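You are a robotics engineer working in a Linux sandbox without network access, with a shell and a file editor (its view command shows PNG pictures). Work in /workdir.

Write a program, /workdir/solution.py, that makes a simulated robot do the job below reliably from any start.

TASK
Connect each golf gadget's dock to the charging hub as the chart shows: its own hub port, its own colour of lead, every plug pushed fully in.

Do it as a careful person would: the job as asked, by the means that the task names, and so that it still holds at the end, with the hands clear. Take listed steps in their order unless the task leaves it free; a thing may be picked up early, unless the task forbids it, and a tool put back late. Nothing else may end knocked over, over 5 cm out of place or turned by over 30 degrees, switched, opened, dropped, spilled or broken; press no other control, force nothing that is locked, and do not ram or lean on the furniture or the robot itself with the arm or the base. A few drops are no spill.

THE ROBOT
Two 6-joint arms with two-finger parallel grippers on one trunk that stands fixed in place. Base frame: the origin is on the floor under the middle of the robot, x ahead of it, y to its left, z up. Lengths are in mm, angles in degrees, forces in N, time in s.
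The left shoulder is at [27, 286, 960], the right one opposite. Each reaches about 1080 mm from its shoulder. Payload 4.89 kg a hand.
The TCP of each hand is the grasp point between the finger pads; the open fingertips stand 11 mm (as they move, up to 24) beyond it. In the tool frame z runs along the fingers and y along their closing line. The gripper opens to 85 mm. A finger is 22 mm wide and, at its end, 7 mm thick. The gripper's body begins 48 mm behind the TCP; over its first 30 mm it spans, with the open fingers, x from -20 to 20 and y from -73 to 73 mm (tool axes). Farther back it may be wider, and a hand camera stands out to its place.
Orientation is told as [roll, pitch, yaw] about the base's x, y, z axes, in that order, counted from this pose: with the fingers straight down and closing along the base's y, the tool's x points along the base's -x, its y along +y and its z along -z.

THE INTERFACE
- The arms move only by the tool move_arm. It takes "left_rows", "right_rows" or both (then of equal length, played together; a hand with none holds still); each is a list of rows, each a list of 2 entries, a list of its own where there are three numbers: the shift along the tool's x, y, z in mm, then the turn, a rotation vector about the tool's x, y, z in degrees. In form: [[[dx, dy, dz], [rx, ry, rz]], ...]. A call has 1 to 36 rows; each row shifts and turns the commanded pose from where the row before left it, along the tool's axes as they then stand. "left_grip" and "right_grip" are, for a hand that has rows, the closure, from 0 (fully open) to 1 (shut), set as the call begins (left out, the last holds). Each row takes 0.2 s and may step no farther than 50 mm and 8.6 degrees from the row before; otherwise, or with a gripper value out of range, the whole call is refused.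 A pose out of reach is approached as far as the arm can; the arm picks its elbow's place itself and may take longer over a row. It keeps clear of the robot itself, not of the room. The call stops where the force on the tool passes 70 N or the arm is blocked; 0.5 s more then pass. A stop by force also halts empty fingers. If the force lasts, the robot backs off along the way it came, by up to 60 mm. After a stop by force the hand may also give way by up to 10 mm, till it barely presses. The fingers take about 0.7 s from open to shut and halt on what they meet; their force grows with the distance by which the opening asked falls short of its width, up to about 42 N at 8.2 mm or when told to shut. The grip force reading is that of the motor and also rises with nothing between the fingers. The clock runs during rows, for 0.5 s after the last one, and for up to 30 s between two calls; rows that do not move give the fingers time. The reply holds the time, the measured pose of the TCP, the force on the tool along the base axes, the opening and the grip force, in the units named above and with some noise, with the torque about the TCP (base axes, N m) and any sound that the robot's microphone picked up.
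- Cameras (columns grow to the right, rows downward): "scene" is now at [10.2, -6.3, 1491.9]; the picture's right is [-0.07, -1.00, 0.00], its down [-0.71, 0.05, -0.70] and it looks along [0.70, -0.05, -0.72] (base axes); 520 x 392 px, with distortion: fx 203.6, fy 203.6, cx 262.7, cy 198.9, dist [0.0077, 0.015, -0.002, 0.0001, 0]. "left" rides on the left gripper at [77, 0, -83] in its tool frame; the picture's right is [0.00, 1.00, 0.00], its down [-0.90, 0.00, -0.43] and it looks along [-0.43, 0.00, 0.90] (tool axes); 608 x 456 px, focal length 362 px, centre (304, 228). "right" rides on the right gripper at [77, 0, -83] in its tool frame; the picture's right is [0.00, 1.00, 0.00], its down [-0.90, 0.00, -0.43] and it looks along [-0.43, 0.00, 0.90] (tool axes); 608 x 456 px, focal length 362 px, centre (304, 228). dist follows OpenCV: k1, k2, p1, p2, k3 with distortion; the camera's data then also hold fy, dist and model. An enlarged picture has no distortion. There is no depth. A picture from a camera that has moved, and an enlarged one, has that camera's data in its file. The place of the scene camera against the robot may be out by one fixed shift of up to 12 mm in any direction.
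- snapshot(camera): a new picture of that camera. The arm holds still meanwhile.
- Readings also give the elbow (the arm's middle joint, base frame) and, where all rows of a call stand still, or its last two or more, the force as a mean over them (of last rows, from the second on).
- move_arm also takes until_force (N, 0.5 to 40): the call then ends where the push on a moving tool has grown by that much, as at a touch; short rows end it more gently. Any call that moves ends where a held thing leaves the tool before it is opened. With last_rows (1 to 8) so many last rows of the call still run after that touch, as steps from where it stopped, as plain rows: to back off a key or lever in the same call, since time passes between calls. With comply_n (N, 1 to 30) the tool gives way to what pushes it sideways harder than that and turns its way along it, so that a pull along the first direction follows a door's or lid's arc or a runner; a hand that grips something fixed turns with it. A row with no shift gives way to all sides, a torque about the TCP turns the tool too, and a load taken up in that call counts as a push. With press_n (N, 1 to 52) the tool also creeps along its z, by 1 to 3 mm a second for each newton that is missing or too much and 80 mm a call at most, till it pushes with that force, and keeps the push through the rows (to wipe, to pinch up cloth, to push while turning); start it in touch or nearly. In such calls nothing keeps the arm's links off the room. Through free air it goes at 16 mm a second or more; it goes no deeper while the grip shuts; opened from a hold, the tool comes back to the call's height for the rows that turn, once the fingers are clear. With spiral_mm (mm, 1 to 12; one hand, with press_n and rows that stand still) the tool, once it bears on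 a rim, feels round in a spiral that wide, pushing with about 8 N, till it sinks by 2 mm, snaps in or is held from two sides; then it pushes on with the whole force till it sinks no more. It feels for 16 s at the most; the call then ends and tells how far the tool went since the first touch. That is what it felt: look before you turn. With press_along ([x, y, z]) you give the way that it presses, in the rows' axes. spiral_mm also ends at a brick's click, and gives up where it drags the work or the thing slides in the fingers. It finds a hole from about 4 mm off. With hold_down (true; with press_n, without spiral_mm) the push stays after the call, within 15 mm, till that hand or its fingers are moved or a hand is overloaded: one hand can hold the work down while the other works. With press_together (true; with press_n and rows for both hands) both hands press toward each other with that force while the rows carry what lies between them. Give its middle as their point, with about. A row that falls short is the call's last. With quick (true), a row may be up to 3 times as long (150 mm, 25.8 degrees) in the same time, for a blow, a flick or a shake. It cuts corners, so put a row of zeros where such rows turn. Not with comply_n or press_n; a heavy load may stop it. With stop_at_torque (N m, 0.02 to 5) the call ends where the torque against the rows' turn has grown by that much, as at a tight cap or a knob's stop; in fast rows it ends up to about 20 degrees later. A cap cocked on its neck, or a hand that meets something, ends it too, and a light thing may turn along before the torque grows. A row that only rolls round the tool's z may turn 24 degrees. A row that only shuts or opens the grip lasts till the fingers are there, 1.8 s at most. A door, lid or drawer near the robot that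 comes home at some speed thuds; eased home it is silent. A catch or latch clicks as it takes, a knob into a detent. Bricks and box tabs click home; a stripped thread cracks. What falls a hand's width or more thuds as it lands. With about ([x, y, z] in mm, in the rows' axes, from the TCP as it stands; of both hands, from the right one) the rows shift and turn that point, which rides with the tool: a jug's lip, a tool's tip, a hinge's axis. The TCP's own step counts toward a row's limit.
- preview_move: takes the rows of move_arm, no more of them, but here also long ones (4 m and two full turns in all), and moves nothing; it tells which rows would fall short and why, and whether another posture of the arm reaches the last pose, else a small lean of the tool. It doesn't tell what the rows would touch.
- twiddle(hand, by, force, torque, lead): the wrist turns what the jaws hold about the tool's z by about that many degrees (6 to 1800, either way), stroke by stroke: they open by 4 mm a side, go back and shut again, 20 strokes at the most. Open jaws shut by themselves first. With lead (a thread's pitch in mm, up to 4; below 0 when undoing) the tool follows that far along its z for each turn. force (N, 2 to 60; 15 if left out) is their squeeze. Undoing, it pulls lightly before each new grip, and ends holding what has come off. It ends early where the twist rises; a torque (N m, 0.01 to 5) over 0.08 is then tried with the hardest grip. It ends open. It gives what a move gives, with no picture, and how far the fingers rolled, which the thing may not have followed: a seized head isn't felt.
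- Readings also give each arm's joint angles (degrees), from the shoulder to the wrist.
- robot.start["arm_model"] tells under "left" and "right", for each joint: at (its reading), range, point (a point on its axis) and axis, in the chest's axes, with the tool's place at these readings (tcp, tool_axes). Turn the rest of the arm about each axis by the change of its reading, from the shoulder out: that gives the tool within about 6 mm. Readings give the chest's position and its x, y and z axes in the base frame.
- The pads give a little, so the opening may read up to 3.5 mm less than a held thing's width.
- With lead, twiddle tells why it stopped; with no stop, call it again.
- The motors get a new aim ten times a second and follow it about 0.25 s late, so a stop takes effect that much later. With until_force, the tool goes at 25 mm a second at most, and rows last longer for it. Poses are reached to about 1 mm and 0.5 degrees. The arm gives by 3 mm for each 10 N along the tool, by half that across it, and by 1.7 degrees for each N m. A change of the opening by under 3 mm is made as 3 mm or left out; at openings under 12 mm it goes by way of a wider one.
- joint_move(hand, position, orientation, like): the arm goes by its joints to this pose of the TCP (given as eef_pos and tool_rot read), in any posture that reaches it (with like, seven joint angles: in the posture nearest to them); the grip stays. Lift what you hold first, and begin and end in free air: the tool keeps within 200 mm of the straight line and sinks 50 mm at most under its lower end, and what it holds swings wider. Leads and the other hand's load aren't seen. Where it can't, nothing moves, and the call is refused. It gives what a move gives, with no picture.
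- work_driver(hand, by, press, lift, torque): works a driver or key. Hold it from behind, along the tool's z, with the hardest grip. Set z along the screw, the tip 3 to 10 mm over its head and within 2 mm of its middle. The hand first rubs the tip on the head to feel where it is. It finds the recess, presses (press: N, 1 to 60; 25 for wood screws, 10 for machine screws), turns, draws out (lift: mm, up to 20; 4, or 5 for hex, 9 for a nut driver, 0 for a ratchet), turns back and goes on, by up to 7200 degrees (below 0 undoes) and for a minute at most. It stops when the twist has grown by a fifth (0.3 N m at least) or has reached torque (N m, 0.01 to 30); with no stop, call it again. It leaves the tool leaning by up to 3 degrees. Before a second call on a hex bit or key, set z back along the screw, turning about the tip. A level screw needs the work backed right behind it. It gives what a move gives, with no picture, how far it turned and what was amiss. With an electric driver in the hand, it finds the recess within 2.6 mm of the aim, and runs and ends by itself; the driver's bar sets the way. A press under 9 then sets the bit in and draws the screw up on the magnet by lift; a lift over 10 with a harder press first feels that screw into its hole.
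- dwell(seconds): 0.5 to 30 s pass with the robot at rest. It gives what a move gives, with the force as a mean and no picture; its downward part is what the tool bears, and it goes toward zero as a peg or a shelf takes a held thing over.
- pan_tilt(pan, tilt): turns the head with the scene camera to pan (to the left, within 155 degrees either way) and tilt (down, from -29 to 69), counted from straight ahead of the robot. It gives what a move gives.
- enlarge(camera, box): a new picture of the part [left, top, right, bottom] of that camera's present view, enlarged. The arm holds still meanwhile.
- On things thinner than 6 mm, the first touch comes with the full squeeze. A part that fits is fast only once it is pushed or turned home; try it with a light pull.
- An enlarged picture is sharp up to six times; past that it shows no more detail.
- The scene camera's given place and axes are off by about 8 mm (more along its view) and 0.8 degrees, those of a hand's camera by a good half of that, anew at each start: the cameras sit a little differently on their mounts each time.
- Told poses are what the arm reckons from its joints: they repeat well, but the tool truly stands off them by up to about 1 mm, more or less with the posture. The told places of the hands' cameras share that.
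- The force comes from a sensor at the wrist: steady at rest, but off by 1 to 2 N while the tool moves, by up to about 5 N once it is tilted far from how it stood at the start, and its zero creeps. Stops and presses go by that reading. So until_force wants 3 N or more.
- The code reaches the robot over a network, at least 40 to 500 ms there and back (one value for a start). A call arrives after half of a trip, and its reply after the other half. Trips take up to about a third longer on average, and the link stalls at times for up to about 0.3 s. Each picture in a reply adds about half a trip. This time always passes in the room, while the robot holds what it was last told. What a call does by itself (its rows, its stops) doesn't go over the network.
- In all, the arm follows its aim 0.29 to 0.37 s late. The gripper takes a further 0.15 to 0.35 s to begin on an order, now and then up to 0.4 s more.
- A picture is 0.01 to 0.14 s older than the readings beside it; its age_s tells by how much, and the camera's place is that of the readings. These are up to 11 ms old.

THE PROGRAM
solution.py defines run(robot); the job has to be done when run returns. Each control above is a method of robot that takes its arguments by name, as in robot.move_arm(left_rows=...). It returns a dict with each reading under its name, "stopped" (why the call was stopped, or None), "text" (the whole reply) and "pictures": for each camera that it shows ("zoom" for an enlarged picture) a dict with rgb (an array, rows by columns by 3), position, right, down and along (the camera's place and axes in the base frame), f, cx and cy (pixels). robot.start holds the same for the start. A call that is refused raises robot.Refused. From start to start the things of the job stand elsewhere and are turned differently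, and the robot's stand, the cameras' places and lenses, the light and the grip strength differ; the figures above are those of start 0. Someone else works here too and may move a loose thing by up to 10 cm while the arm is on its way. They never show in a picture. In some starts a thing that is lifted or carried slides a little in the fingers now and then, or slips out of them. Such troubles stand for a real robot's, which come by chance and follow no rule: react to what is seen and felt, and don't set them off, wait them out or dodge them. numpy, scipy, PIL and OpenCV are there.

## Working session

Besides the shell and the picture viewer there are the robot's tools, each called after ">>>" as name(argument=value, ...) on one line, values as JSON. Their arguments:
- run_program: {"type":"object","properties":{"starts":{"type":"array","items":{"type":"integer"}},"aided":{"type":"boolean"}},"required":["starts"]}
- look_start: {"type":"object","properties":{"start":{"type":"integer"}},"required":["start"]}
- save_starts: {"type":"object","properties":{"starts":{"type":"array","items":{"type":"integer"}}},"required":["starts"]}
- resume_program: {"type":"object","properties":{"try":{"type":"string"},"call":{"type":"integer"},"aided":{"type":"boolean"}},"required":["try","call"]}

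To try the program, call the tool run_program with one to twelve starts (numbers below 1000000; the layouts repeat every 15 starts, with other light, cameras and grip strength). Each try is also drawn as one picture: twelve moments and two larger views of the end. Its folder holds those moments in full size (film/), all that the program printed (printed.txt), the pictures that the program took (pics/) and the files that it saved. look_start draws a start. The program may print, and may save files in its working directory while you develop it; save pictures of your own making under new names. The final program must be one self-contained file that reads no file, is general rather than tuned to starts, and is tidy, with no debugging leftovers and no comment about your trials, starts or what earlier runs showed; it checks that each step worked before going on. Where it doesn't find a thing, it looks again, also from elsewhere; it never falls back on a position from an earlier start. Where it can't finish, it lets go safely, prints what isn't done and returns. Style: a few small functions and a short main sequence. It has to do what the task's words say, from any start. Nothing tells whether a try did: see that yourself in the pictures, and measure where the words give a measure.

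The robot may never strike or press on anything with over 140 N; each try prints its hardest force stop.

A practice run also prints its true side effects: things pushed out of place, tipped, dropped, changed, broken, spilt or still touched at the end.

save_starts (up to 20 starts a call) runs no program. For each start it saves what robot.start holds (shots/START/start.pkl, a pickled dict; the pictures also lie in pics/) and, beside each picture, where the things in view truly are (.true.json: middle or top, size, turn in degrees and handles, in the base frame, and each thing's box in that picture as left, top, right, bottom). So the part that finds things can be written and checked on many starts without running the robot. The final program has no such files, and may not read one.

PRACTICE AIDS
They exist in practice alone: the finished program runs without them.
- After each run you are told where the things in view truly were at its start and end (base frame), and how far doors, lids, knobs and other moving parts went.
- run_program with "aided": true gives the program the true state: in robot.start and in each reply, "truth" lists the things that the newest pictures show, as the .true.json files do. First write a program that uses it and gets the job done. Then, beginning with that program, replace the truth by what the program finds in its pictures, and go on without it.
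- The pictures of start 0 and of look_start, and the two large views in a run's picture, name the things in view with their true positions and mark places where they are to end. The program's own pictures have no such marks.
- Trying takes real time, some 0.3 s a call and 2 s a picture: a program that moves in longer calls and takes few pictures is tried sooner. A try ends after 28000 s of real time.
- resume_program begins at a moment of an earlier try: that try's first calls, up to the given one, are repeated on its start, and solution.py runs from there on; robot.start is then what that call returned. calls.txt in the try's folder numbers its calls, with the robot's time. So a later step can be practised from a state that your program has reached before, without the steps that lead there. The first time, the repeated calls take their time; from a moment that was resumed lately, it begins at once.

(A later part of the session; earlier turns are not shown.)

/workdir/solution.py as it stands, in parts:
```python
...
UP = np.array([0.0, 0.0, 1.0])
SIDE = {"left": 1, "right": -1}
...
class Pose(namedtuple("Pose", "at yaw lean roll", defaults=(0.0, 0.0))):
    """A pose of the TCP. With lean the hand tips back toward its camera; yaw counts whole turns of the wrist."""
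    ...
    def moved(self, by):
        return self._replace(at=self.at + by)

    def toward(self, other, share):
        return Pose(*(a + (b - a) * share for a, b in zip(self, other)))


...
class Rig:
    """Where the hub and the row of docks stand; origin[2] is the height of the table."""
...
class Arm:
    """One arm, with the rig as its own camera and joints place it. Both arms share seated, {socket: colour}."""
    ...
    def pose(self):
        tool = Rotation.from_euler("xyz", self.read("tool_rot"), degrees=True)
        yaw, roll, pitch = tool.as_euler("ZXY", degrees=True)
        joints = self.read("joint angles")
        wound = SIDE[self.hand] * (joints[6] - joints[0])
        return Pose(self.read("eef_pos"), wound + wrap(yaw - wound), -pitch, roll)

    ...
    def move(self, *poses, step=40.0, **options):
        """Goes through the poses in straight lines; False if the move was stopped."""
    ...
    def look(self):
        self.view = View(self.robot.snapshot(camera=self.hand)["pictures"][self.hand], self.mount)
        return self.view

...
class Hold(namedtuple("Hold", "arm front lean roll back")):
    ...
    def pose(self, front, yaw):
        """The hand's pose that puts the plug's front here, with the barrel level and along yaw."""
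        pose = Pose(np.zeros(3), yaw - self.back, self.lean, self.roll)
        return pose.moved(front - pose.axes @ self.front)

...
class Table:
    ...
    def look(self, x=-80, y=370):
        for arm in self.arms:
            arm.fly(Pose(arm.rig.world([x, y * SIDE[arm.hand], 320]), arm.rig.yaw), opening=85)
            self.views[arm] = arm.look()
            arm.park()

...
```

```bash
cd /workdir && cat src/g_job.py
```

```text
# ---------------------------------------------------------------- the job

class Table:
    """The leads on the table: what the hands' cameras last showed of them, which plugs are in, which sockets may
    hold a plug that isn't fully in, and where a grasp has failed."""

    def __init__(self, arms):
        self.arms, self.rig, self.seated = arms, arms[0].rig, arms[0].seated
        self.views, self.doubtful, self.failed = {}, set(), []

    def look(self, x=-80, y=370):
        for arm in self.arms:
            arm.fly(Pose(arm.rig.world([x, y * SIDE[arm.hand], 320]), arm.rig.yaw), opening=85)
            self.views[arm] = arm.look()
            arm.park()

    def check(self, sockets):
        """Looks at these seated plugs from several sides; those that never show as fully in become doubtful."""
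        unseen = set(sockets)
        for (y, lean), arm in product(((20, 8), (120, 8), (60, 22)), self.arms):
            if unseen:
                arm.fly(aim(arm.rig.world([80, SIDE[arm.hand] * y, 76]), 280, arm.rig.yaw, lean), opening=85)
                unseen = {socket for socket in unseen if not is_home(arm, self.seated[socket], socket)}
                arm.park()
        dbg(" checked", sorted(sockets), "unseen", unseen)
        for socket in unseen:
            del self.seated[socket]
        self.doubtful |= unseen

    def anchor(self, colour):
        """The socket that holds the other end of this lead, if any."""
        return next((socket for socket, own in self.seated.items() if own == colour), None)

    def loose_plugs(self, colour):
        """(plug, support) for the loose plugs of a colour in the last views."""
        found = []
        for arm, view in self.views.items():
            seated = view.project(arm.rig.sockets[list(self.seated)] - BODY / 2 * arm.rig.inward)
            found += [(plug, share) for plug, share in find_plugs(view, colour, arm.rig)
                      if all(np.linalg.norm(seated - view.project(plug.middle), axis=1) * view.pixel_size(plug.middle) > 14)]
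        return found

    def places(self, colours, height=3):
        """Where these colours show in the last views, taken to lie at this height, in the rig's frame."""
        places = [np.full((1, 3), 1000.0)]
        for arm, view in self.views.items():
            pixels = np.argwhere(sum(view.mask(colour) for colour in colours))[:, ::-1]
            seen = arm.rig.local(view.on_plane(pixels, arm.rig.world([0, 0, height])))
            places.append(seen[SIDE[arm.hand] * seen[:, 1] > -30])
        return np.vstack(places)

    def room(self, colour, plugs, reach):
        """How far each of the plugs lies from the other leads, between these distances along it."""
        clutter = cKDTree(self.places(set(HUES) - {colour})[:, :2])
        points = self.rig.local(np.array([plug.along(np.arange(*reach, 8)) for plug in plugs]))
        return clutter.query(points[..., :2])[0].min(axis=1)

    def choose(self, colour, socket):
        """(plug, rise, socket it can go to directly) for the loose plug that is best to take, or None."""
        for place in ((-80, 370), (-120, 180), (0, 470), (-190, 330)):
            self.look(*place)
            choices = []
            for plug, share in self.loose_plugs(colour):
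                room = self.room(colour, [plug], (-28, 0))[0]
                failures = sum(np.linalg.norm(plug.middle - failed) < 15 for failed in self.failed)
                rise = 5.0 if room < 18 or failures % 2 else 1.5
                trouble = 60 * failures + 6 * max(22 - room, 0) + 150 * (1 - share)
                for target, detour in ((socket, 0), (None, 80)):
                    plan = failures < 3 and plan_grasp(self.arms, plug, rise, target)
                    choices += [(trouble + detour + plan[0], plug, rise, target)] if plan else []
            dbg(" choices", [(round(c[0]), self.rig.local(c[1].middle).round().tolist(), round(c[1].yaw), c[2], c[3]) for c in choices])
            if choices:
                return min(choices, key=lambda choice: choice[0])[1:]
        return None

    def clear_spots(self, colour, origin, wished):
        """Plugs that would lie clear of the other leads, about as far from origin as wished and pointing away from it."""
        spots, costs = [], []
        for x, y in product(range(-110, 180, 10), range(-500, 501, 10)):
            middle = self.rig.world([x, y, HALF])
            distance = np.linalg.norm((middle - origin)[:2])
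            if wished - 120 < distance < wished + 20 and (x < -20 or abs(y) > 300):
                spots.append(Plug.about(middle, heading(middle - origin)))
                costs.append(abs(distance - wished) / 12 + max(220 - abs(y), 0) / 3 + abs(x + 70) / 20)
        return [spots[k] for k in np.argsort(costs - np.minimum(self.room(colour, spots, (-70, 11)), 45))]


def take(table, colour, socket):
    """Takes a loose plug of this colour, by a hold that suits the socket if there is one. Gives the hold or None."""
    plug, rise, target = table.choose(colour, socket) or (None, 0, 0)
    if plug is None:
        return None
    _, hold, hover = plan_grasp(table.arms, plug, rise, target)
    dbg(" take", hold.arm.hand, hover.at, np.array(hover[1:]), hold.back)
    seen = measure(hold.arm, colour, plug, hover.moved(80 * UP))
    plan = seen and plan_grasp([hold.arm], seen, rise, target)
    if plan:
        _, hold, goal = plan
        if np.abs(np.subtract(goal[1:], hover[1:])).max() > 15:
            hold.arm.fly(goal.moved(80 * UP))
    hold = plan and close_on(hold, colour, seen, goal)
    if not hold:
        table.failed.append(plug.middle)
    return hold


def bring(table, hold, colour, goal):
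    """Carries the plug to the goal. If the lead's other end is loose, the whole lead is first lifted clear of the
    table and that end is landed on a clear spot. False if the plug was lost, or snagged and was let go of."""
    arm, rig, start = hold.arm, hold.arm.rig, hold.arm.pose
    if table.anchor(colour) is None:
        behind = -turn("z", goal.yaw + hold.back)[:, 0]
        for spot in table.clear_spots(colour, goal.at + 35 * behind, 320):
            landing = goal._replace(at=spot.along(BARREL) - SAG * behind + HANG * UP)
            if SIDE[arm.hand] * rig.local(spot.middle)[1] > 0 and possible(arm, landing.moved(35 * UP)):
                break
        dbg(" far", rig.local(spot.along(BARREL)), spot.yaw)
        hanging = carry(hold, start.moved((CRUISE - 20) * UP), landing.moved(35 * UP)) and arm.call(STILL * 3)
        arrived = hanging and carry(hold, landing, goal)
    else:
        x, y, _ = rig.local(start.at)
        arrived = carry(hold, start.moved(25 * UP), start._replace(at=rig.world([-70, y if x > 0 else 0.8 * y, 115])), goal)
    if arrived:
        return True
    if hold.filled:
        arm.move(start.moved(max(arm.pose.at[2] - start.at[2], 0) * UP), start, step=20, until_force=12)
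    let_go(arm)
    return False


def lay_aside(table, hold, colour, socket):
    """Lays the held plug down on a clear spot from which it can be taken straight to the socket."""
    arm, rig, anchor = hold.arm, hold.arm.rig, table.anchor(colour)
    origin = rig.world([60, SIDE[arm.hand] * 520, 0]) if anchor is None else rig.sockets[anchor] - 70 * rig.inward
    poses = (pose for spot in table.clear_spots(colour, origin, 290) for pose in hold.poses(spot.front, spot.yaw, GAPE)
             if plan_grasp(table.arms, spot, socket=socket))
    rest = next(poses, None)
    dbg(" rest", rest and rig.local(rest.at), rest and rest.yaw)
    if rest is None or bring(table, hold, colour, rest.moved(70 * UP)):
        arm.move(rest or arm.pose.moved(-150 * UP), step=8, until_force=6)
        let_go(arm)


def unplug(table, colour, socket):
    """Draws the plug out of this socket, if there is one. Gives the hold or None."""
    table.doubtful.discard(socket)
    seated = table.seated.pop(socket, None)
    hold = next((hold for hold in (Hold.planned(arm, lean) for lean in (10, 24) for arm in table.arms) if hold.suits(socket)), None)
    if hold is None:
        raise NotFound("no hand reaches a socket")
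    arm, rig = hold.arm, hold.arm.rig
    plug = Plug(rig.sockets[socket], rig.yaw)
    plug = measure(arm, colour, plug, hold.before(socket, 0, 80)) or plug
    hold = close_on(hold, colour, plug, hold.pose(plug.front, rig.yaw))
    if hold:
        arm.move(arm.pose.moved(-25 * rig.inward), step=2)
    elif seated:
        table.seated[socket] = seated
    return hold


def plug_in(table, hold, colour, socket):
    """Puts the held plug into the socket, or else lays it down where it can be taken again."""
    arm, rig = hold.arm, hold.arm.rig
    if hold.suits(socket):
        if not bring(table, hold, colour, hold.pose(rig.world([-35, SOCKETS[socket, 1], 105]), rig.yaw)):
            return
        for left, up in PROBES:
            seen = carry(hold, hold.before(socket, 22)) and inspect(hold, colour)
            if not seen or not seen.suits(socket, -1):
                break
            hold = seen
            if push_home(hold, socket, left * rig.left + up * UP):
                let_go(arm)
                table.seated[socket] = colour
                if not is_home(arm, colour, socket):
                    arm.park()
                    table.check([socket])
                return
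        dbg(" FAILED")
        arm.move(hold.before(socket, 30), hold.before(socket, 40, 40), step=10, until_force=25)
    if hold.filled:
        lay_aside(table, hold, colour, socket)
    else:
        let_go(arm)


def connect(table, colour, sockets):
    """Plugs a lead into its sockets, the hub's first. A lead whose loose end can't be had is taken by its seated end."""
    misses = 0
    for _ in range(12):
        empty = [socket for socket in sockets if socket not in table.seated]
        if not empty:
            break
        socket = empty[0]
        dbg("==", colour, socket)
        if socket in table.doubtful:
            hold = unplug(table, colour, socket)
        elif misses >= 3 and len(empty) == 1:
            hold, socket, misses = unplug(table, colour, table.anchor(colour)), sockets[0], 0
        else:
            hold = take(table, colour, socket)
            misses = 0 if hold else misses + 1
        if hold:
            plug_in(table, hold, colour, socket)
        for arm in table.arms:
            arm.park()


def clear_front(table, wiring):
    """Lays aside the leads that lie about the hub, where those connected before them would shut them in."""
    table.look(-80, 250)
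    for colour, (port, _) in list(wiring.items())[1:]:
        x, y, _ = table.places([colour]).T
        dbg("in front", colour, np.sum((x < 75) & (abs(y) < 190)))
        if np.sum((x < 75) & (abs(y) < 190)) > 80:
            hold = take(table, colour, port) or take(table, colour, port)
            if hold:
                lay_aside(table, hold, colour, port)
            table.look(-80, 250)


def find_rig(robot, first):
    """The rig as the scene camera shows it; the head turns from place to place till it is found."""
    for x, y in ((800, 0), (800, 250), (800, -250), (600, 0), (1000, 0))[first:]:
        target = np.array([x, y, 800.0])
        robot.pan_tilt(pan=float(heading(target)), tilt=42)
        scene = View(robot.snapshot(camera="scene")["pictures"]["scene"])
        rig = spot_rig(View(enlarged(robot, "scene", scene, target, 800)), target)
        if rig:
            return rig
    raise NotFound("the hub and the docks were not found")


def calibrate(arm, rig):
    """Lets a hand measure the rig and its own camera's mount from several sides; False if too few rings showed."""
    side, sightings = SIDE[arm.hand], []
    arm.rig, arm.mount = rig, np.zeros(6)
    for distance, yaw, lean, y in ((300, 0, 22, 0), (240, -35, 30, 40), (240, 35, 30, -20), (230, 0, 0, 0),
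                                   (210, 0, 42, 50), (200, 0, 20, -50)):
        arm.move(aim(arm.rig.world([20, side * y, 25]), distance, arm.rig.yaw + side * yaw, lean), opening=85)
        view = arm.look()
        rig = arm.rig if sightings else spot_rig(view, arm.rig.world([40, 0, 50]))
        rings = rig and find_rings(view, rig, 12)
        if rings:
            sightings.append((view.picture, rings))
            arm.rig, arm.mount = adjust(rig, sightings)
    arm.park()
    dbg(arm.rig.origin, arm.rig.yaw, arm.mount, [len(rings) for _, rings in sightings])
    return sum(len(rings) for _, rings in sightings) >= 20


def survey(robot, arms):
    """Finds the hub and the docks with the arms out of the way, then measures them with each hand."""
    for first in range(3):
        for arm in arms:
            arm.move(Pose(np.array([480.0, 600.0 * SIDE[arm.hand], 1080.0]), 0.0))
        rig = find_rig(robot, first)
        if all(calibrate(arm, rig) for arm in arms):
            return
    raise NotFound("the sockets could not be measured")


def stand_clear(arm):
    """Sets down whatever the hand still holds and takes it out of the way."""
    if arm.read("opening") < GAPE - 5:
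        arm.move(arm.pose.moved(-500 * UP), step=15, until_force=6)
        let_go(arm)
    if arm.rig:
        arm.park()


def run(robot):
    seated = {}
    arms = [Arm(robot, hand, seated) for hand in SIDE]
    try:
        survey(robot, arms)
        wiring = in_order(read_chart(arms))
        dbg(wiring)
        table = Table(arms)
        clear_front(table, wiring)
        for _ in range(3):
            if len(seated) < len(SOCKETS):
                for colour, sockets in wiring.items():
                    connect(table, colour, sockets)
                    film(robot)
                table.check(list(seated))
    except (NotFound, robot.Refused) as trouble:
        print("Stopped:", trouble)
    for arm in arms:
        stand_clear(arm)
    undone = [colour for colour in HUES if list(seated.values()).count(colour) < 2]
    print("Not connected: " + ", ".join(undone) if undone else "All leads are connected.")
```

```bash
cd /workdir && ls runs | tail -30; cat summ.py; cat sec.sh; cat ov.py; cat notes.py; python3 summ.py runs/014_start24 | head -80
```

```text
009_start0
010_start0
010_start2
010_start5
010_start9
011_start0
011_start11
011_start14
011_start5
011_start7
011_start8
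012_start0
013_start0
013_start1
013_start12
013_start13
013_start14
013_start3
013_start7
013_start9
014_start16
014_start17
014_start18
014_start19
014_start21
014_start24
014_start25
014_start27
014_start28
014_start29
import sys,re,glob
for d in sys.argv[1:]:
    out=[];cur=None
    for l in open(d+'/debug.txt'):
        l=l.rstrip()
        if l.startswith('=='):
            w=l.split(); cur=[w[1][0]+w[2]+':']; out.append(cur)
        elif cur is None:
            if l.startswith(' rest'): out.append(['(clear)'])
        elif l.startswith(' choices []'): cur.append('N')
        elif l.startswith(' take'): cur.append('T' if l.endswith(' 0') else 'Tb')
        elif l.startswith('   hover'):
            if float(l.split()[-1])<0.75: cur.append('h'+l.split()[-1])
        elif l.startswith('   inspect'):
            v=eval(l[l.index('['):l.index(']')+1]); (cur.append(f'i{v[0]:+.0f}' if float(l.split()[-1])>=0.5 else 'i?'+l.split()[-1]) if abs(v[0])>2.4 or float(l.split()[-1])<0.5 else None)
        elif l.startswith(' rest'): cur.append('R')
        elif l.startswith('   push'): cur.append('p')
        elif l.startswith('   snapped'): cur.append('S'+l.split()[1])
        elif l.startswith('   seated'):
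            v=eval(l[l.index('['):l.index(']')+1]); cur.append(f'g{v[0]:+.1f}/'+l.split()[-1]) if not(0<=v[0]<3.5 and float(l.split()[-1])>=0.6) else None
        elif l.startswith(' checked'): cur.append('CHK'+l.split('unseen')[1].strip().replace('set()',''))
        elif l.startswith(' FAILED'): cur.append('FAIL')
        elif l.startswith('Traceback'): cur.append('CRASH')
        elif l.startswith('real'): out.append(['real',l.split()[1]])
        elif l.startswith('  #') and 'STOP' in l:
            if 'force=12' in l: cur.append('snag' if 'force on' in l else 'lost')
            elif 'force=8' in l or 'force=10' in l: cur.append('touch')
            elif 'force=20' in l: cur.append('upstop')
            elif 'force=' not in l and 'press' not in l: cur.append('HARD')
    print(d[5:],' | '.join(' '.join(c) for c in out)); print()
# sec.sh run pattern nth
awk -v pat="$2" -v n="$3" '/^==/{on=0} $0~pat{c++; if(c==n) on=1} on' runs/$1/debug.txt | sed -E 's/the force on the tool changed by as much as was asked.*//; s/\((left|right) hand\)//; s/the (left|right) tool went since the first touch/went/' | cut -c1-${4:-200}
# ov.py run first last [hand] : overview snapshots between two calls
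import sys,re,cv2,numpy as np,glob
run,a,b=sys.argv[1],int(sys.argv[2]),int(sys.argv[3]); hand=sys.argv[4] if len(sys.argv)>4 else ''
step=int(sys.argv[5]) if len(sys.argv)>5 else 1
ims=[]
for f in sorted(glob.glob(f'runs/{run}/pics/*.png'),key=lambda f:int(f.split('/')[-1].split('_')[0])):
    n,k=f.split('/')[-1][:-4].split('_')
    im=None
    if a<=int(n)<=b and (k==hand or (hand in('','both') and k in('left','right'))): im=cv2.imread(f)[::-1,::-1].copy()
    if a<=int(n)<=b and hand=='scene' and k=='zoom':
        im=cv2.imread(f)
        if im.shape[1]!=520: im=None
    if im is not None: cv2.putText(im,n,(5,22),0,0.8,(0,0,255),2); ims.append(im)
ims=ims[::step][:9]; print(len(ims))
ims=[cv2.resize(i,(540,405)) for i in ims]
while len(ims)%3: ims.append(ims[0]*0)
cv2.imwrite('v/ov.png',np.vstack([np.hstack(ims[i:i+3]) for i in range(0,len(ims),3)]))
import pickle,glob,json,sys
exec(''.join(open(f).read() for f in sorted(glob.glob('/workdir/src/[a-z]_*.py'))))
np.set_printoptions(suppress=True,linewidth=200,precision=2)
def load(run):
    out=[]
    with open(run+'/notes.pkl','rb') as f:
        while True:
            try: n=pickle.load(f)
            except EOFError: break
            v=View(dict(n['pic'],rgb=cv2.imdecode(n['png'],1)),white=n.get('white')); v.at,v.axes=n['at'],n['axes']
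            n['view']=v; n['plug']=Plug(*n['plug']); n['pose']=Pose(*n['pose']); n['run']=run; out.append(n)
    return out
def draw(n,plug=None,mask=None):
    v=n['view']; im=v.rgb.copy()
    if mask is not None:
        for e in edge_pixels(mask).astype(int): im[e[1],e[0]]=(255,0,255)
    for o in outlines(v,plug or n['plug']): cv2.polylines(im,[o.round().astype(np.int32)],True,(0,255,255),1)
    im=np.ascontiguousarray(im[::-1,::-1,::-1]); cv2.putText(im,f"{n['run'][-9:]} #{n['n']}",(5,22),0,0.7,(0,0,255),2)
    return im
def sheet(ims,out,cols=4,size=(420,315)):
    ims=[cv2.resize(i,size,interpolation=cv2.INTER_AREA) for i in ims]
    while len(ims)%cols: ims.append(ims[0]*0)
    cv2.imwrite(out,np.vstack([np.hstack(ims[i:i+cols]) for i in range(0,len(ims),cols)]))
014_start24 (clear) | r2: T i-3 p S20 | r5: T p p S32 | y3: T p S20 | y9: T p S20 | b4: T p S20 | b7: T p p S32 | p1: T touch | p1: T p S20 | p8: T p p S32 | g0: T h0.2 | g0: T h0.2 | g0: T h0.2 | g0: T snag | g0: T h0.2 | g0: T h0.4 | g0: T h0.3 | g0: N T i?0.4 | g0: N N N T snag | g0: T h0.7 snag snag | g0: T snag | g0: T h0.7 p p S32 g+1.1/0.4 g-0.3/0.8 g-0.3/0.7 CHK | g6: T h0.2 | g6: T h0.2 | g6: T h0.2 | g6: snag | g0: T snag | g0: T snag | g0: T snag | g0: T snag | g0: T h0.7 snag | g0: T snag | g0: T snag | g0: T g-0.4/0.6 g-0.7/0.8 g-0.1/0.6 CHK | g0: T snag | g0: T snag | g0: T snag | g0: T | g0: T h0.7 i+3 snag | g0: T snag | g0: T h0.7 snag | g0: T i+3 snag | g0: T i+3 snag | g0: T i+6 snag | g0: T i+4 snag | g0: T R g-0.8/0.7 g+0.5/0.5 g-1.1/0.8 g-0.9/0.7 CHK | real 5072.2
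```

>>> look_start(start=9)

```text
time_s: 0.0
left_eef_pos: [667.8, 232.9, 1001.7]
left_tool_rot: [-0.1, 0.1, 0.0]
left_wrist_force: [0.0, 0.0, 0.0]
left_ft_torque: [0.0, 0.0, 0.0]
left_opening: 85.2
left_grip_force: 0.0
left_joint angles: [4.9, 20.2, 0.0, 86.8, 107.0, 89.9, 4.9]
left_elbow: [206.1, 400.0, 1358.9]
right_eef_pos: [637.0, -353.6, 1016.3]
right_tool_rot: [0.0, 0.0, 0.0]
right_wrist_force: [0.0, 0.0, 0.0]
right_ft_torque: [0.0, 0.0, 0.0]
right_opening: 85.2
right_grip_force: 0.2
right_joint angles: [-6.8, 12.4, 0.0, 95.0, 107.3, 90.0, -6.7]
right_elbow: [150.9, -424.0, 1374.9]
chest position: [0.1, -0.0, 960.0]
chest axes: [[1.0, 0.0, 0.0], [0.0, 1.0, 0.0], [0.0, 0.0, 1.0]]
head pan, tilt: [-1.4, 45.3]
pictures: runs/015_start9/pics/000_scene.png, runs/015_start9/pics/000_right.png, runs/015_start9/pics/000_left.png
```

View /workdir/runs/015_start9/pics/000_scene.png

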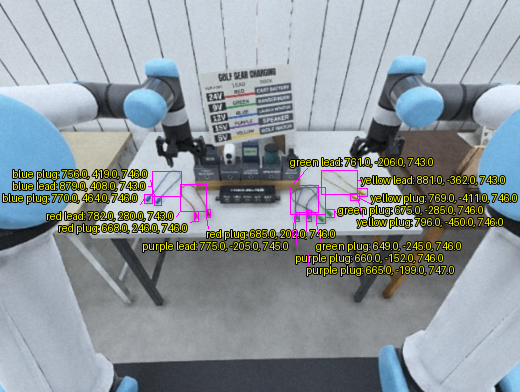

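```bash
cd /workdir && python3 summ.py runs/014_start{16,17,18,19,21,25,27,28,29}; ls runs/014_start24/pics | wc -l; ls runs/014_start24/ runs/014_start24/film
```

```text
014_start16 r2: T p p S32 | r5: T p S20 | y3: T p S20 g-0.2/0.7 | y9: T i+4 p S20 | b4: T p p S32 | b7: T p p S32 | p1: T h0.7 p p S32 | p8: T p p S32 | g0: T p S20 | g6: T p S20 g-0.2/0.7 g+2.0/0.5 g-0.4/0.7 CHK | real 1290.1

014_start17 r2: T p p S32 | r5: T p p S32 | y3: T p p S32 | y9: T p p S32 | b4: T p p S32 | b7: T p S20 | p1: T p S20 | p8: T p S20 | g0: T p p S32 | g6: T p S20 g-0.3/0.6 CHK | real 1257.7

014_start18 (clear) | r2: T p S20 | r5: T p S20 | y3: T R | y3: T p p S32 | y9: T | y9: T | y9: T | y9: p S20 g-0.3/0.7 | y9: T R | y9: T h0.6 i+4 p p S32 | b4: T p S20 | b7: T p S20 | p1: T p p S32 | p8: T p p S32 | g0: T h0.7 p S20 | g6: T i?0.4 | g6: T i?0.4 | g6: T i?0.4 | g6: p S20 | g6: T p p S32 g-0.5/0.5 g-1.1/0.8 g-0.1/0.8 g-0.3/0.7 CHK | real 2132.8

014_start19 r2: T p p S32 | r5: T p S20 | y3: T p S20 | y9: T p S20 | b4: T i+5 R | b4: T p p S32 | b7: T i-4 p S20 | p1: T i+3 R | p1: T p S20 | p8: T p p S32 | g0: T p S20 | g6: T i-4 p S20 g+0.2/0.5 g-0.2/0.7 CHK | real 1593.5

014_start21 (clear) | (clear) | r2: T p S20 | r5: T p S20 | y3: T p S20 | y9: T i+3 p S20 | b4: T p S20 | b7: T p p S32 | p1: T p p S32 | p8: T p p S32 | g0: T p S20 | g6: T h0.6 | g6: T h0.6 | g6: T | g6: i+4 i-4 p S20 | g6: T p S20 CHK | real 2009.4

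014_start25 (clear) | r2: T p p S32 | r5: T p p S32 | y3: T i+3 p p S32 | y9: T i+3 p S20 | b4: T p p S32 | b7: T p p S32 | p1: T p S20 | p8: T i+3 p p S32 | g0: T p p S32 | g6: T p p S32 g-2.7/0.4 g+0.7/0.5 CHK | real 1445.5

014_start27 (clear) | r2: T i+3 p p S32 | r5: T p p S32 | y3: T p S20 | y9: T p p S32 | b4: T p p S32 | b7: T p p S32 | p1: T i-12 R | p1: T p p p p p p p p S32 | p8: T R | p8: T p S20 | g0: T p S20 | g6: T i?0.4 | g6: T i+3 p S20 g-0.7/0.5 g+1.1/0.5 g+1.5/0.5 CHK | real 1749.5

014_start28 r2: Tb R | r2: T p S20 | r5: T p S20 | y3: T p S20 | y9: T p p S32 | b4: T p S20 | b7: T p p S32 | p1: T R | p1: T p p S32 | p8: T i-4 p p S32 | g0: T h0.6 i-3 p S20 | g6: T p S20 g-0.7/0.6 g-0.1/0.8 g-0.3/0.6 g-0.1/0.7 g-0.8/0.7 CHK | real 1548.5

014_start29 (clear) | r2: T p p S32 | r5: T p S20 | y3: T p S20 g-0.6/0.7 | y9: N T h0.2 | y9: N T h0.2 | y9: T h0.3 | y9: h0.6 i-3 p p p snag FAIL R | y3: T i-3 p S20 | y9: T R | y9: T i+3 R | y9: T R | y9: T R | y9: T h0.7 i+3 R | y9: T h0.6 | b4: T p S20 | b7: T p p S32 | p1: T h0.7 p S20 | p8: T p S20 | g0: T p p S32 | g6: T p p S32 g+0.3/0.5 CHK | y9: T R | y9: T h0.7 R | y9: T R | y9: T h0.7 i+3 i-4 p p S32 g+0.3/0.5 CHK | real 2380.9

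628
runs/014_start24/:
calls.txt
debug.txt
film
film.png
notes.pkl
pics
printed.txt
solution.py

runs/014_start24/film:
00_0s.png
01_53s.png
02_112s.png
03_216s.png
04_379s.png
05_608s.png
06_1000s.png
07_1235s.png
08_1518s.png
09_1909s.png
10_2377s.png
11_2810s.png
```

```bash
cd /workdir && sed -n '/in front/,/== red 2/p' runs/014_start24/debug.txt | cut -c1-230 | head -60; ls runs/014_start24/pics | grep -E "right|scene" | grep png | head -60 | tr '\n' ' '
```

```text
in front yellow 0
in front blue 0
in front purple 46
in front green 88
  #52 snapshot {'camera': 'left'}
  #53 snapshot {'camera': 'right'}
 choices [(1, [-88.0, -287.0, 5.0], 212, 1.5, 0), (81, [-88.0, -287.0, 5.0], 212, 1.5, None), (1, [-63.0, -327.0, 5.0], 212, 1.5, 0), (81, [-63.0, -327.0, 5.0], 212, 1.5, None)]
 take right [655.7, -241.5, 765.7] [-148.0, 10.0, 0.0] 0
  #54 t=134 r 27 ht_grip=0.68 [715.0, -335.2, 855.5] [0.2, -9.9, -148.1] F [0.3, 0.3, 0.1] w 27.8  
  #55 enlarge {'camera': 'right', 'box': [0, 89, 230, 261]}
  #56 t=137 r 4  [654.6, -241.2, 845.3] [-0.1, -10.0, -147.9] F [0.8, 0.2, 0.0] w 27.8  
  #57 enlarge {'camera': 'right', 'box': [182, 91, 423, 271]}
   hover [-92.0, -289.6, 5.3] [211.9, -0.4, -7.1] 0.8
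      truth [649.0, -245.0, 746.0] -148.0 90 mine [649.6, -245.2, 744.2] -148.1
      truth [649.0, -245.0, 746.0] -148.0 90 mine [649.6, -245.2, 744.2] -148.1
  #58 t=141 r 7 l_force=10 [655.3, -242.1, 788.8] [-0.2, -10.0, -148.0] F [0.2, 0.1, 0.1] w 27.8  
  #59 t=142 r 1  [655.4, -241.2, 785.7] [0.2, -10.2, -148.6] F [0.2, 0.0, 0.0] w 27.8  
  #60 t=143 r 1  [654.2, -242.6, 786.0] [0.1, -9.5, -148.0] F [0.0, 0.0, 0.1] w 27.8  
  #61 t=145 r 1  [655.4, -241.6, 786.1] [-0.2, -10.0, -147.9] F [-0.2, 0.3, 0.1] w 27.8  
  #62 t=147 r 7 l_force=8 [654.7, -242.2, 766.3] [0.2, -10.2, -148.0] F [0.4, 0.4, -0.2] w 27.8  
  #63 t=149 r 3 ht_grip=1.0 [654.7, -242.2, 766.2] [0.2, -10.3, -148.0] F [0.5, 0.1, 0.1] w 12.9  
  #64 enlarge {'camera': 'right', 'box': [182, 213, 416, 388]}
   inspect [0.0, 0.2, -0.0] 0.6
      truth [650.0, -245.0, 747.0] -148.0 90 mine [650.5, -244.9, 745.5] -148.0
 rest [-108.7, -306.0, 28.5] 128.1
 far [40.3, -520.9, 7.8] -55.9
  #65 t=167 r 36 l_force=12 [703.3, -349.6, 1121.9] [0.3, -9.9, 10.3] F [-0.1, 0.7, -1.2] w 13.3  
  #66 t=173 r 17 l_force=12 [739.4, -427.4, 1206.9] [-0.1, -9.7, 127.6] F [-0.4, 0.7, -0.9] w 13.3  
  #67 t=176 r 9  [739.4, -427.9, 1206.9] [-0.1, -9.6, 127.6] F [-0.1, 0.8, -0.8] w 13.3  
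  #68 t=194 r 22 l_force=12 [631.6, -263.7, 836.9] [0.2, -9.3, 128.5] F [-0.1, 0.5, 0.0] w 12.9  
  #69 t=198 r 9 l_force=6 [630.8, -262.3, 767.9] [-0.1, -9.7, 128.1] F [0.3, 0.5, 0.3] w 12.9  
  #70 t=200 r 3 ht_grip=0.68 [630.8, -262.3, 768.0] [-0.1, -9.7, 128.1] F [0.5, 0.6, 0.5] w 26.6  
  #71 t=203 r 3 l_force=20 [633.4, -264.9, 823.0] [-0.1, -9.7, 128.1] F [-0.1, 0.3, -1.3] w 26.6  
  #72 t=205 l 5 ft_grip=0.0 [660.8, 292.4, 1060.8] [-0.2, 0.5, -0.2] F [0.1, 0.6, -0.3] w 85.1  
  #73 snapshot {'camera': 'left'}
  #74 t=208 l 5 ft_grip=0.0 [660.1, 412.6, 1060.3] [0.0, -0.1, -0.2] F [0.3, -0.2, -0.2] w 85.1  
  #75 t=214 r 25 ht_grip=0.0 [659.9, -206.0, 1059.2] [0.0, -0.2, -0.3] F [0.7, 0.0, -0.8] w 85.1  
  #76 snapshot {'camera': 'right'}
  #77 t=216 r 6 ht_grip=0.0 [660.6, -326.6, 1058.8] [-0.1, -0.2, 0.2] F [0.3, 0.2, -0.5] w 85.1  
== red 2
000_right.png 000_scene.png 005_scene.png 027_right.png 030_right.png 033_right.png 036_right.png 039_right.png 042_right.png 066_right.png 070_right.png 098_right.png 102_right.png 131_right.png 159_right.png 187_right.png 212_right.png 240_right.png 265_right.png 278_right.png 304_right.png 329_right.png 336_right.png 344_right.png 351_right.png 368_right.png 375_right.png 383_right.png 390_right.png 395_right.png 411_right.png 416_right.png 422_right.png 429_right.png 447_right.png 464_right.png 481_right.png 524_right.png 531_right.png 538_right.png 561_right.png 580_right.png 597_right.png 614_right.png 631_right.png 647_right.png 664_right.png 681_right.png 710_right.png 728_right.png 745_right.png 761_right.png 774_right.png 793_right.png 810_right.png 826_right.png 843_right.png 860_right.png 878_right.png 895_right.png 
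```

```bash
cd /workdir && python3 ov.py 014_start24 60 340 right 1 && cp v/ov.png v/ov1.png && python3 ov.py 014_start24 270 400 right 1
```

```text
9
9
```

View /workdir/v/ov1.png

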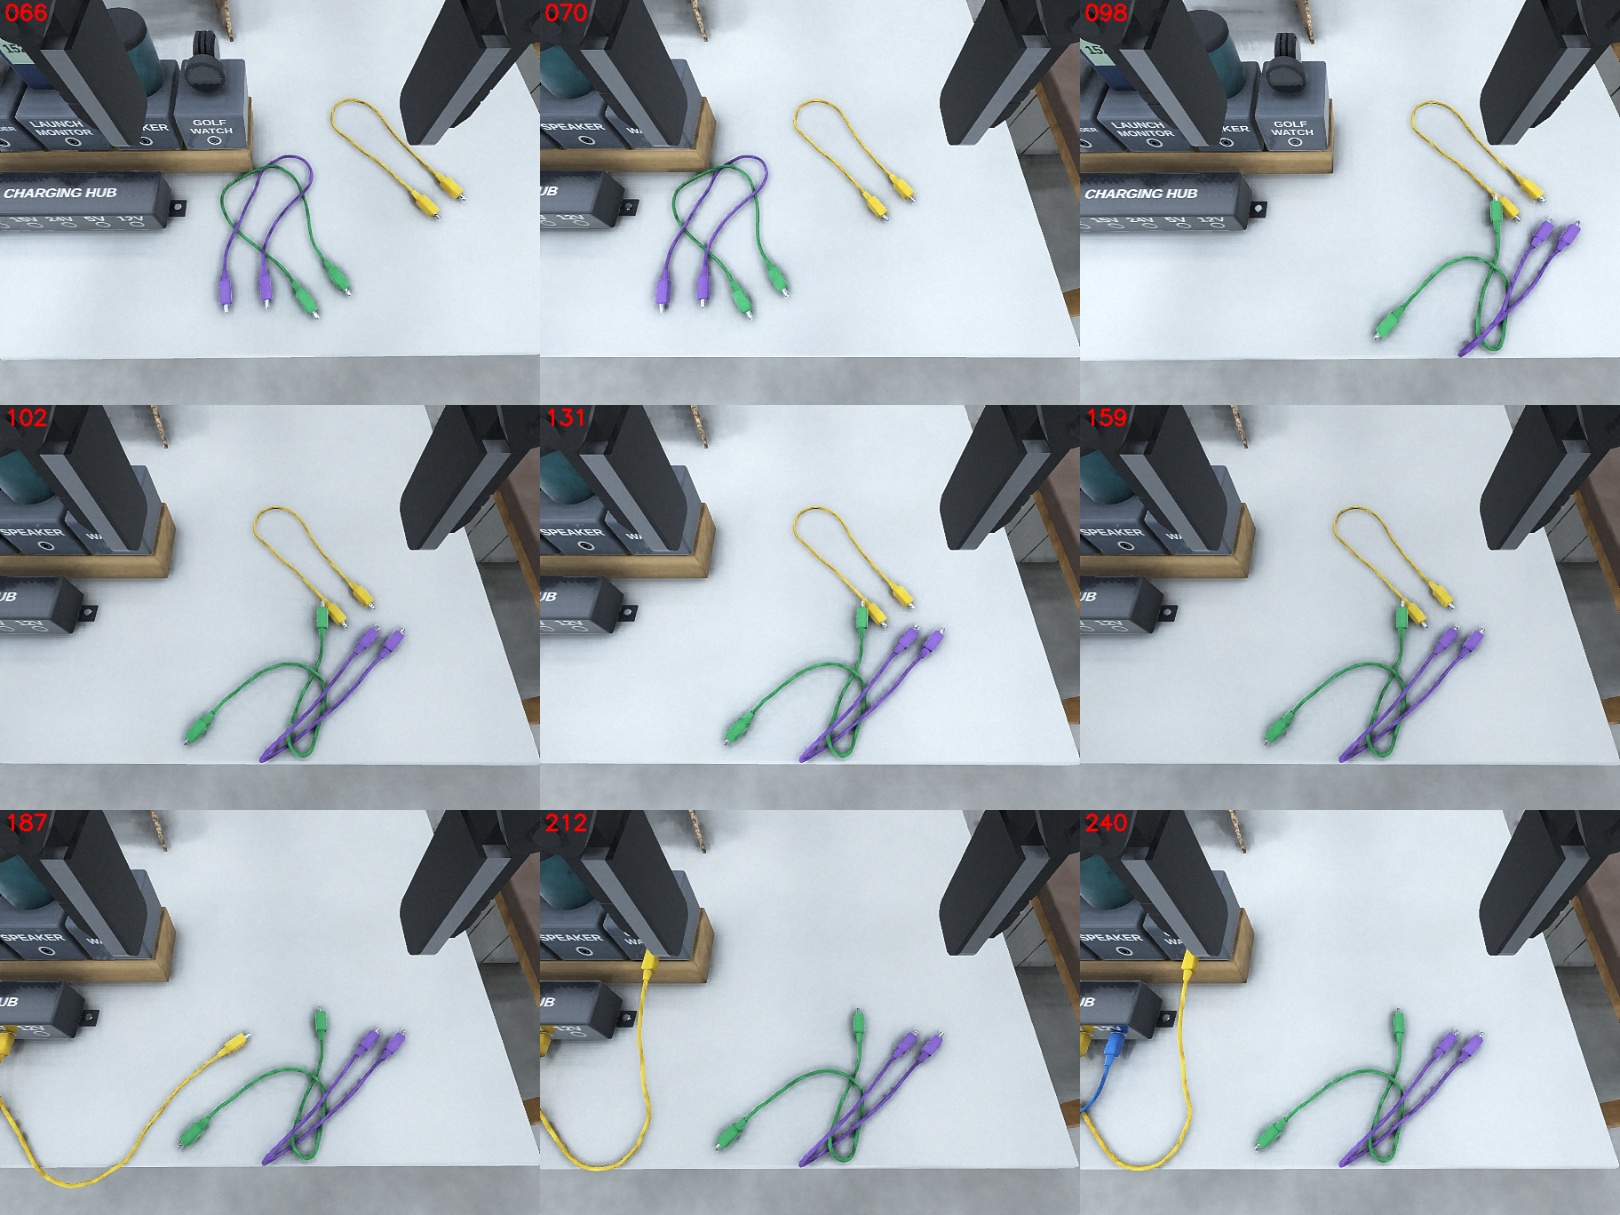

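View /workdir/v/ov.png

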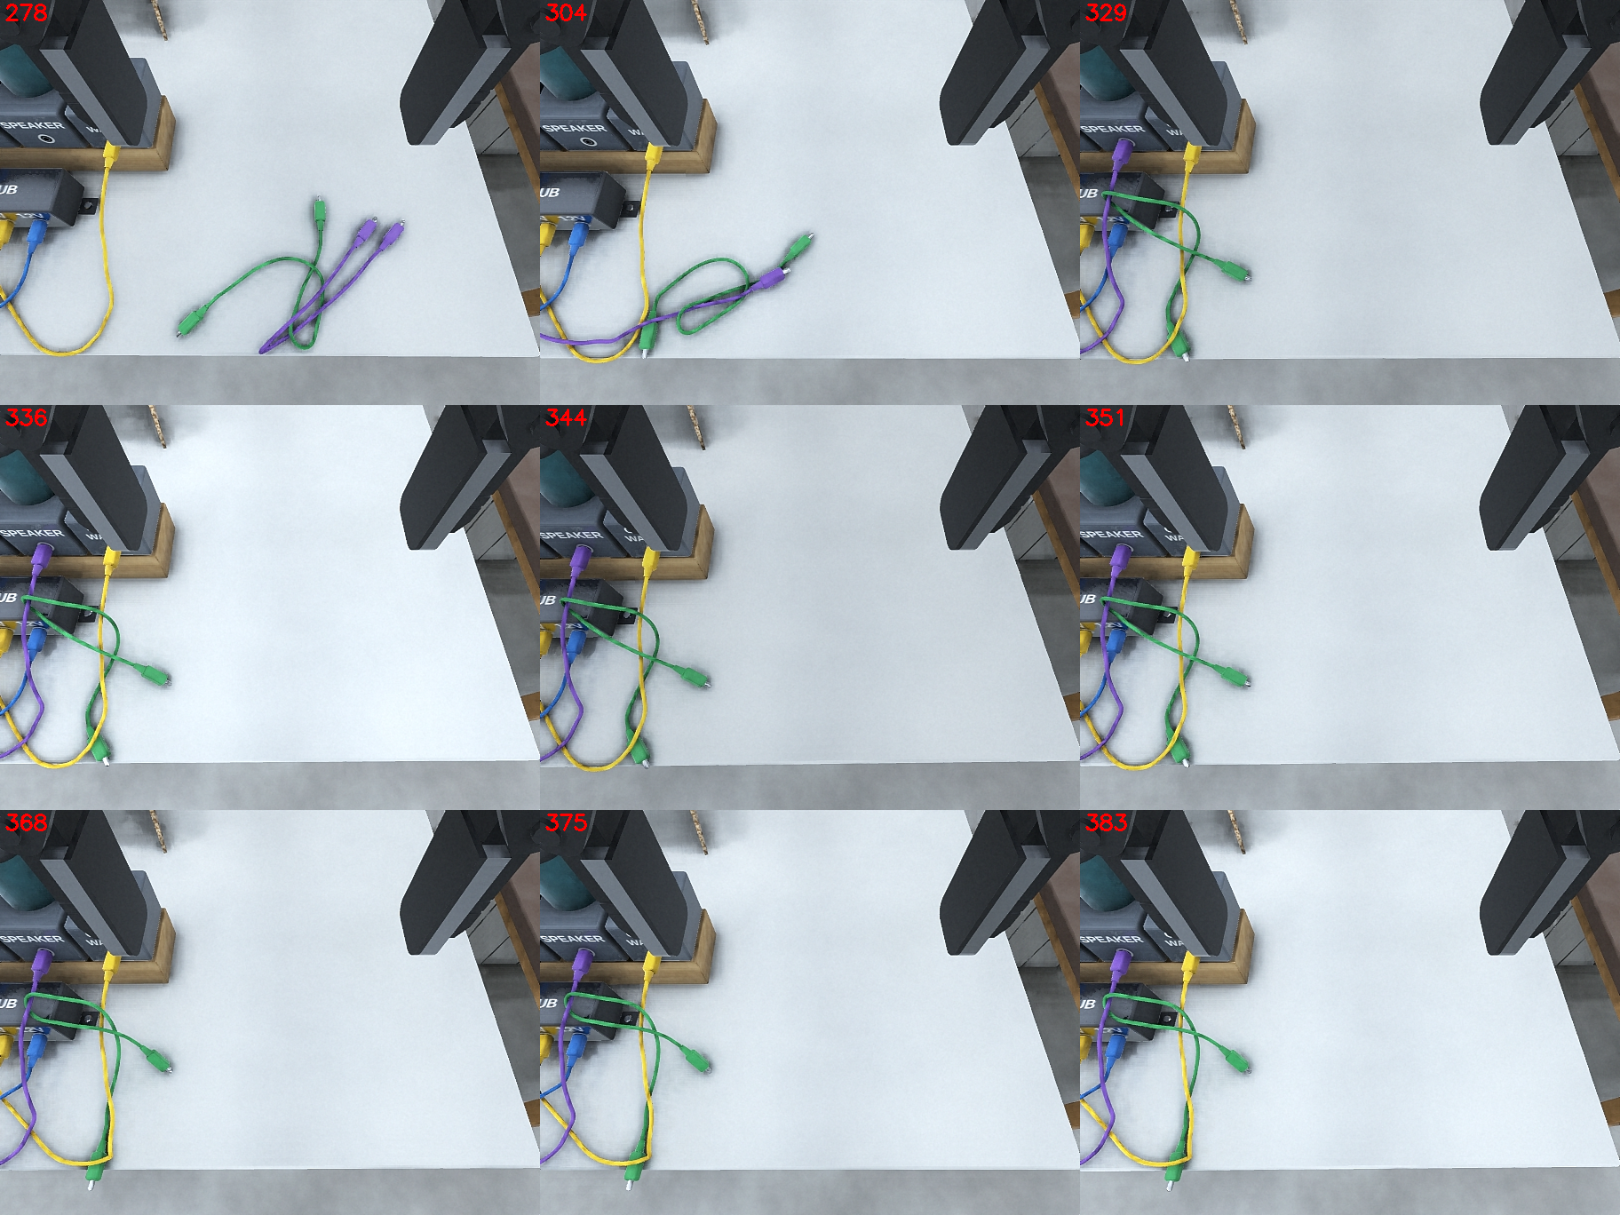

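```bash
cd /workdir && cat e7.py | head -60; cat build.sh; sed -n 60,70p runs/014_start24/calls.txt | cut -c1-150; grep -n "^\[" runs/014_start24/debug.txt | head; cat runs/014_start24/printed.txt
```

```text
def run(robot):
    arms = [Arm(robot, hand) for hand in SIDE]
    survey(robot, arms)
    out = {}
    def keep(v): return dict(pic={k: x for k, x in v.picture.items() if k != "rgb"}, png=cv2.imencode(".png", v.rgb)[1], at=v.at, axes=v.axes, white=v.white)
    for arm in arms:
        rig = arm.rig
        arm.fly(aim(rig.world([84, 0, 110]), 380, rig.yaw, 25))
        d = dict(rig=(rig.origin, rig.yaw, rig.local(rig.sockets) - SOCKETS), whole=keep(arm.look()))
        d["labels"] = [keep(arm.zoom(rig.world([x, y, z]), 260)) for x, y, z in ((0, 0, 35), (84, 115, 100), (84, -105, 100))]
        target = rig.world([350, 0, 270])
        arm.fly(aim(target, 480, rig.yaw, 28))
        d["chart"] = keep(arm.look())
        out[arm.hand] = d
        arm.park()
    _pk.dump(out, open("chart.pkl", "wb"))
cd /workdir && cat src/[a-z]_*.py dbg.py > solution.py && python3 -c "import ast;ast.parse(open('solution.py').read())" && wc -l solution.py
60 143.4 s move_arm
61 144.6 s move_arm
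62 147.0 s move_arm
63 149.2 s move_arm
64 149.6 s enlarge
65 167.3 s move_arm
66 173.3 s move_arm
67 176.1 s move_arm
68 194.1 s move_arm
69 197.9 s move_arm
70 199.9 s move_arm
19:[739.0, 42.1, 740.2] -0.2 [1.9, -3.6, 11.9, -0.1, 0.1, 0.1] [9, 10, 9, 7, 7, 7]
33:[741.0, 43.5, 738.9] -0.1 [0.7, 3.3, 12.5, -0.0, 0.3, 0.1] [8, 8, 9, 7, 7, 7]
Not connected: green
```

```bash
cd /workdir && cat > e8.py <<'EOF'
def run(robot):
    arms = [Arm(robot, hand, {}) for hand in SIDE]
    for a in arms: a.rig = Rig([740, 43.5, 739.5], 0)
    left, arm = arms
    left.move(Pose(np.array([640, 130, 1010.0]), -88, 45))
    start = arm.pose
    def shot(): left.look()
    shot()
    landing = Pose(np.array([739.4, -427.4, 1206.9]), 127.6, 10)
    top = start.moved(240 * UP)
    for p in [start.moved(80 * UP), start.moved(160 * UP), top, top.toward(landing, .33), top.toward(landing, .66), landing]:
        arm.move(p, step=20, until_force=12); shot()
    arm.move(landing._replace(lean=35), step=20); shot()
    arm.move(landing._replace(lean=60), step=20); shot()
EOF
cat src/[a-z]_*.py e8.py > solution.py
```

```text
(no output)
```

>>> resume_program(try="014_start24", call=64)

```text
start 24: the program ran to its end; ended at 188 s after 18 calls; force stops 0; side effects: dock lead green a is still touched; picture: runs/016_start24/film.png
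truly, at the start (base frame, mm): red lead middle [782.0, 280.0, 743.0]; red plug middle [668.0, 246.0, 746.0], turned -70.0 degrees; red plug middle [685.0, 202.0, 746.0], turned -70.0 degrees; green lead middle [761.0, -206.0, 743.0]; green plug middle [649.0, -245.0, 746.0], turned -58.0 degrees; green plug middle [675.0, -285.0, 746.0], turned -58.0 degrees; blue lead middle [879.0, 408.0, 743.0]; blue plug middle [770.0, 464.0, 746.0], turned -106.0 degrees; blue plug middle [756.0, 419.0, 746.0], turned -106.0 degrees; purple lead middle [775.0, -205.0, 745.0]; purple plug middle [660.0, -152.0, 746.0], turned -84.0 degrees; purple plug middle [665.0, -199.0, 747.0], turned -84.0 degrees; yellow lead middle [881.0, -362.0, 743.0]; yellow plug middle [769.0, -411.0, 746.0], turned -55.0 degrees; yellow plug middle [796.0, -450.0, 746.0], turned -55.0 degrees
truly, at the end (base frame, mm): red lead middle [782.0, 280.0, 743.0]; red plug middle [668.0, 246.0, 746.0], turned -70.0 degrees; red plug middle [685.0, 202.0, 746.0], turned -70.0 degrees; green lead middle [759.0, -447.0, 1016.0]; green plug middle [730.0, -418.0, 1188.0], turned -143.0 degrees; green plug middle [786.0, -454.0, 843.0], turned -35.0 degrees; blue lead middle [879.0, 408.0, 743.0]; blue plug middle [770.0, 464.0, 746.0], turned -106.0 degrees; blue plug middle [756.0, 419.0, 746.0], turned -106.0 degrees; purple lead middle [743.0, -452.0, 907.0]; purple plug middle [728.0, -438.0, 789.0], turned -64.0 degrees; purple plug middle [752.0, -469.0, 788.0], turned -77.0 degrees; yellow lead middle [881.0, -362.0, 743.0]; yellow plug middle [769.0, -411.0, 746.0], turned -55.0 degrees; yellow plug middle [796.0, -450.0, 746.0], turned -55.0 degrees
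```

```bash
cd /workdir && python3 ov.py 016_start24 1 100 left 1
```

```text
6
```

View /workdir/v/ov.png

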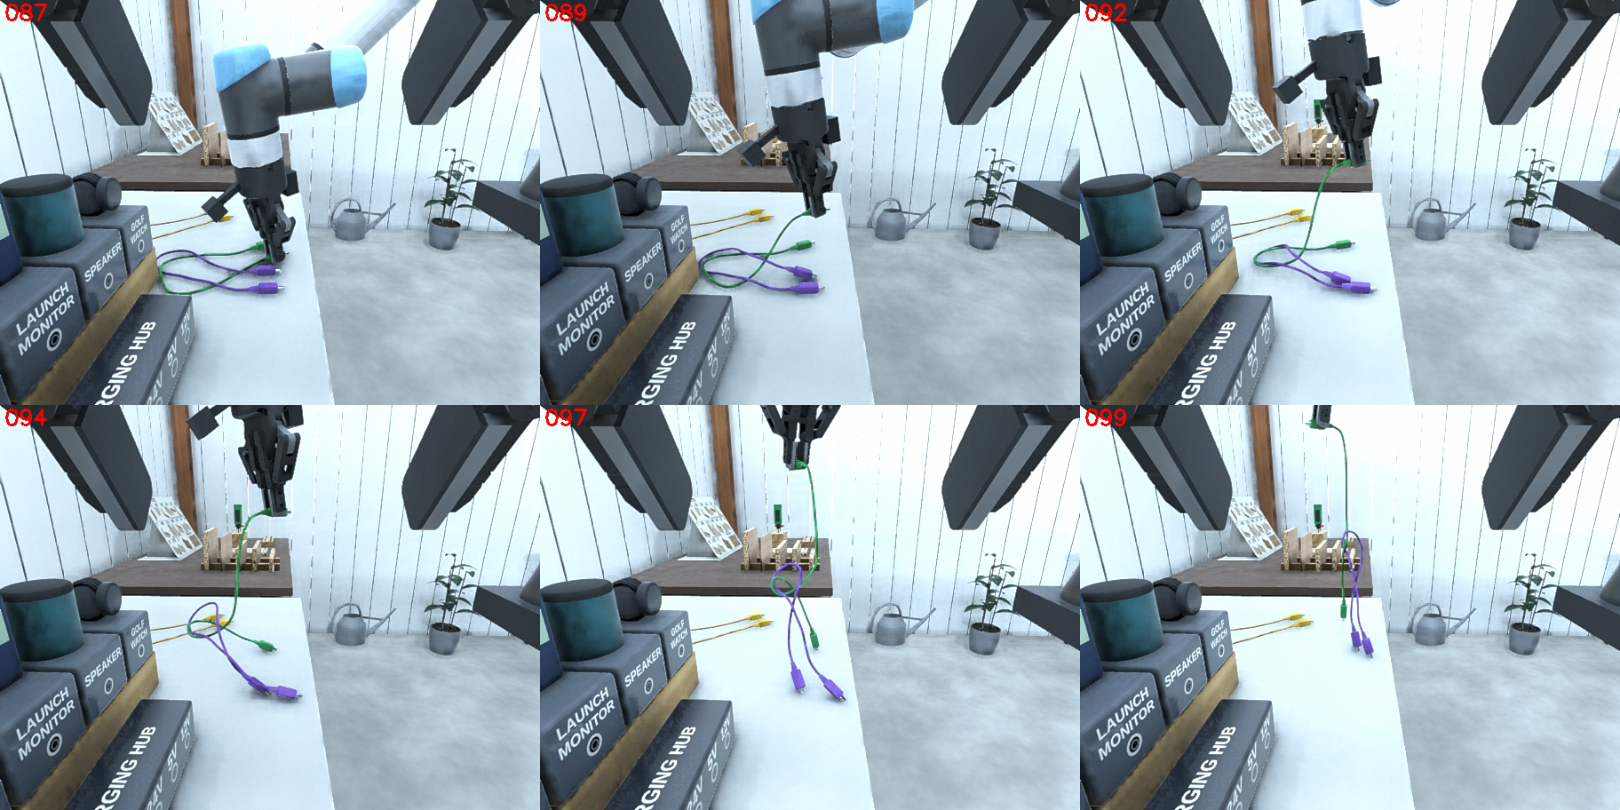

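```bash
cd /workdir && tail -8 runs/016_start24/calls.txt; cat > e8.py <<'EOF'
def run(robot):
    arms = [Arm(robot, hand, {}) for hand in SIDE]
    for a in arms: a.rig = Rig([740, 43.5, 739.5], 0)
    left, arm = arms
    left.move(Pose(np.array([640, 60, 1030.0]), -84, 56))
    def shot(): left.look()
    shot()
    for amp, quick in ((25, False), (45, False), (45, False), (70, True), (70, True)):
        up = (UP @ arm.pose.axes)
        rows = [[(s * amp * up).tolist(), [0, 0, 0]] for s in (1, 1, -1, -1) * 4]
        r = robot.move_arm(right_rows=rows, quick=quick); arm.reply = r; print(r["time_s"], r["right_eef_pos"], [l for l in r["text"].split("\n") if "ound" in l or "hud" in l])
        shot()
EOF
cat src/[a-z]_*.py e8.py > solution.py
```

```text
75 178.3 s move_arm
76 178.6 s snapshot
77 183.7 s move_arm
78 183.9 s snapshot
79 185.9 s move_arm
80 186.2 s snapshot
81 187.6 s move_arm
82 187.9 s snapshot
```

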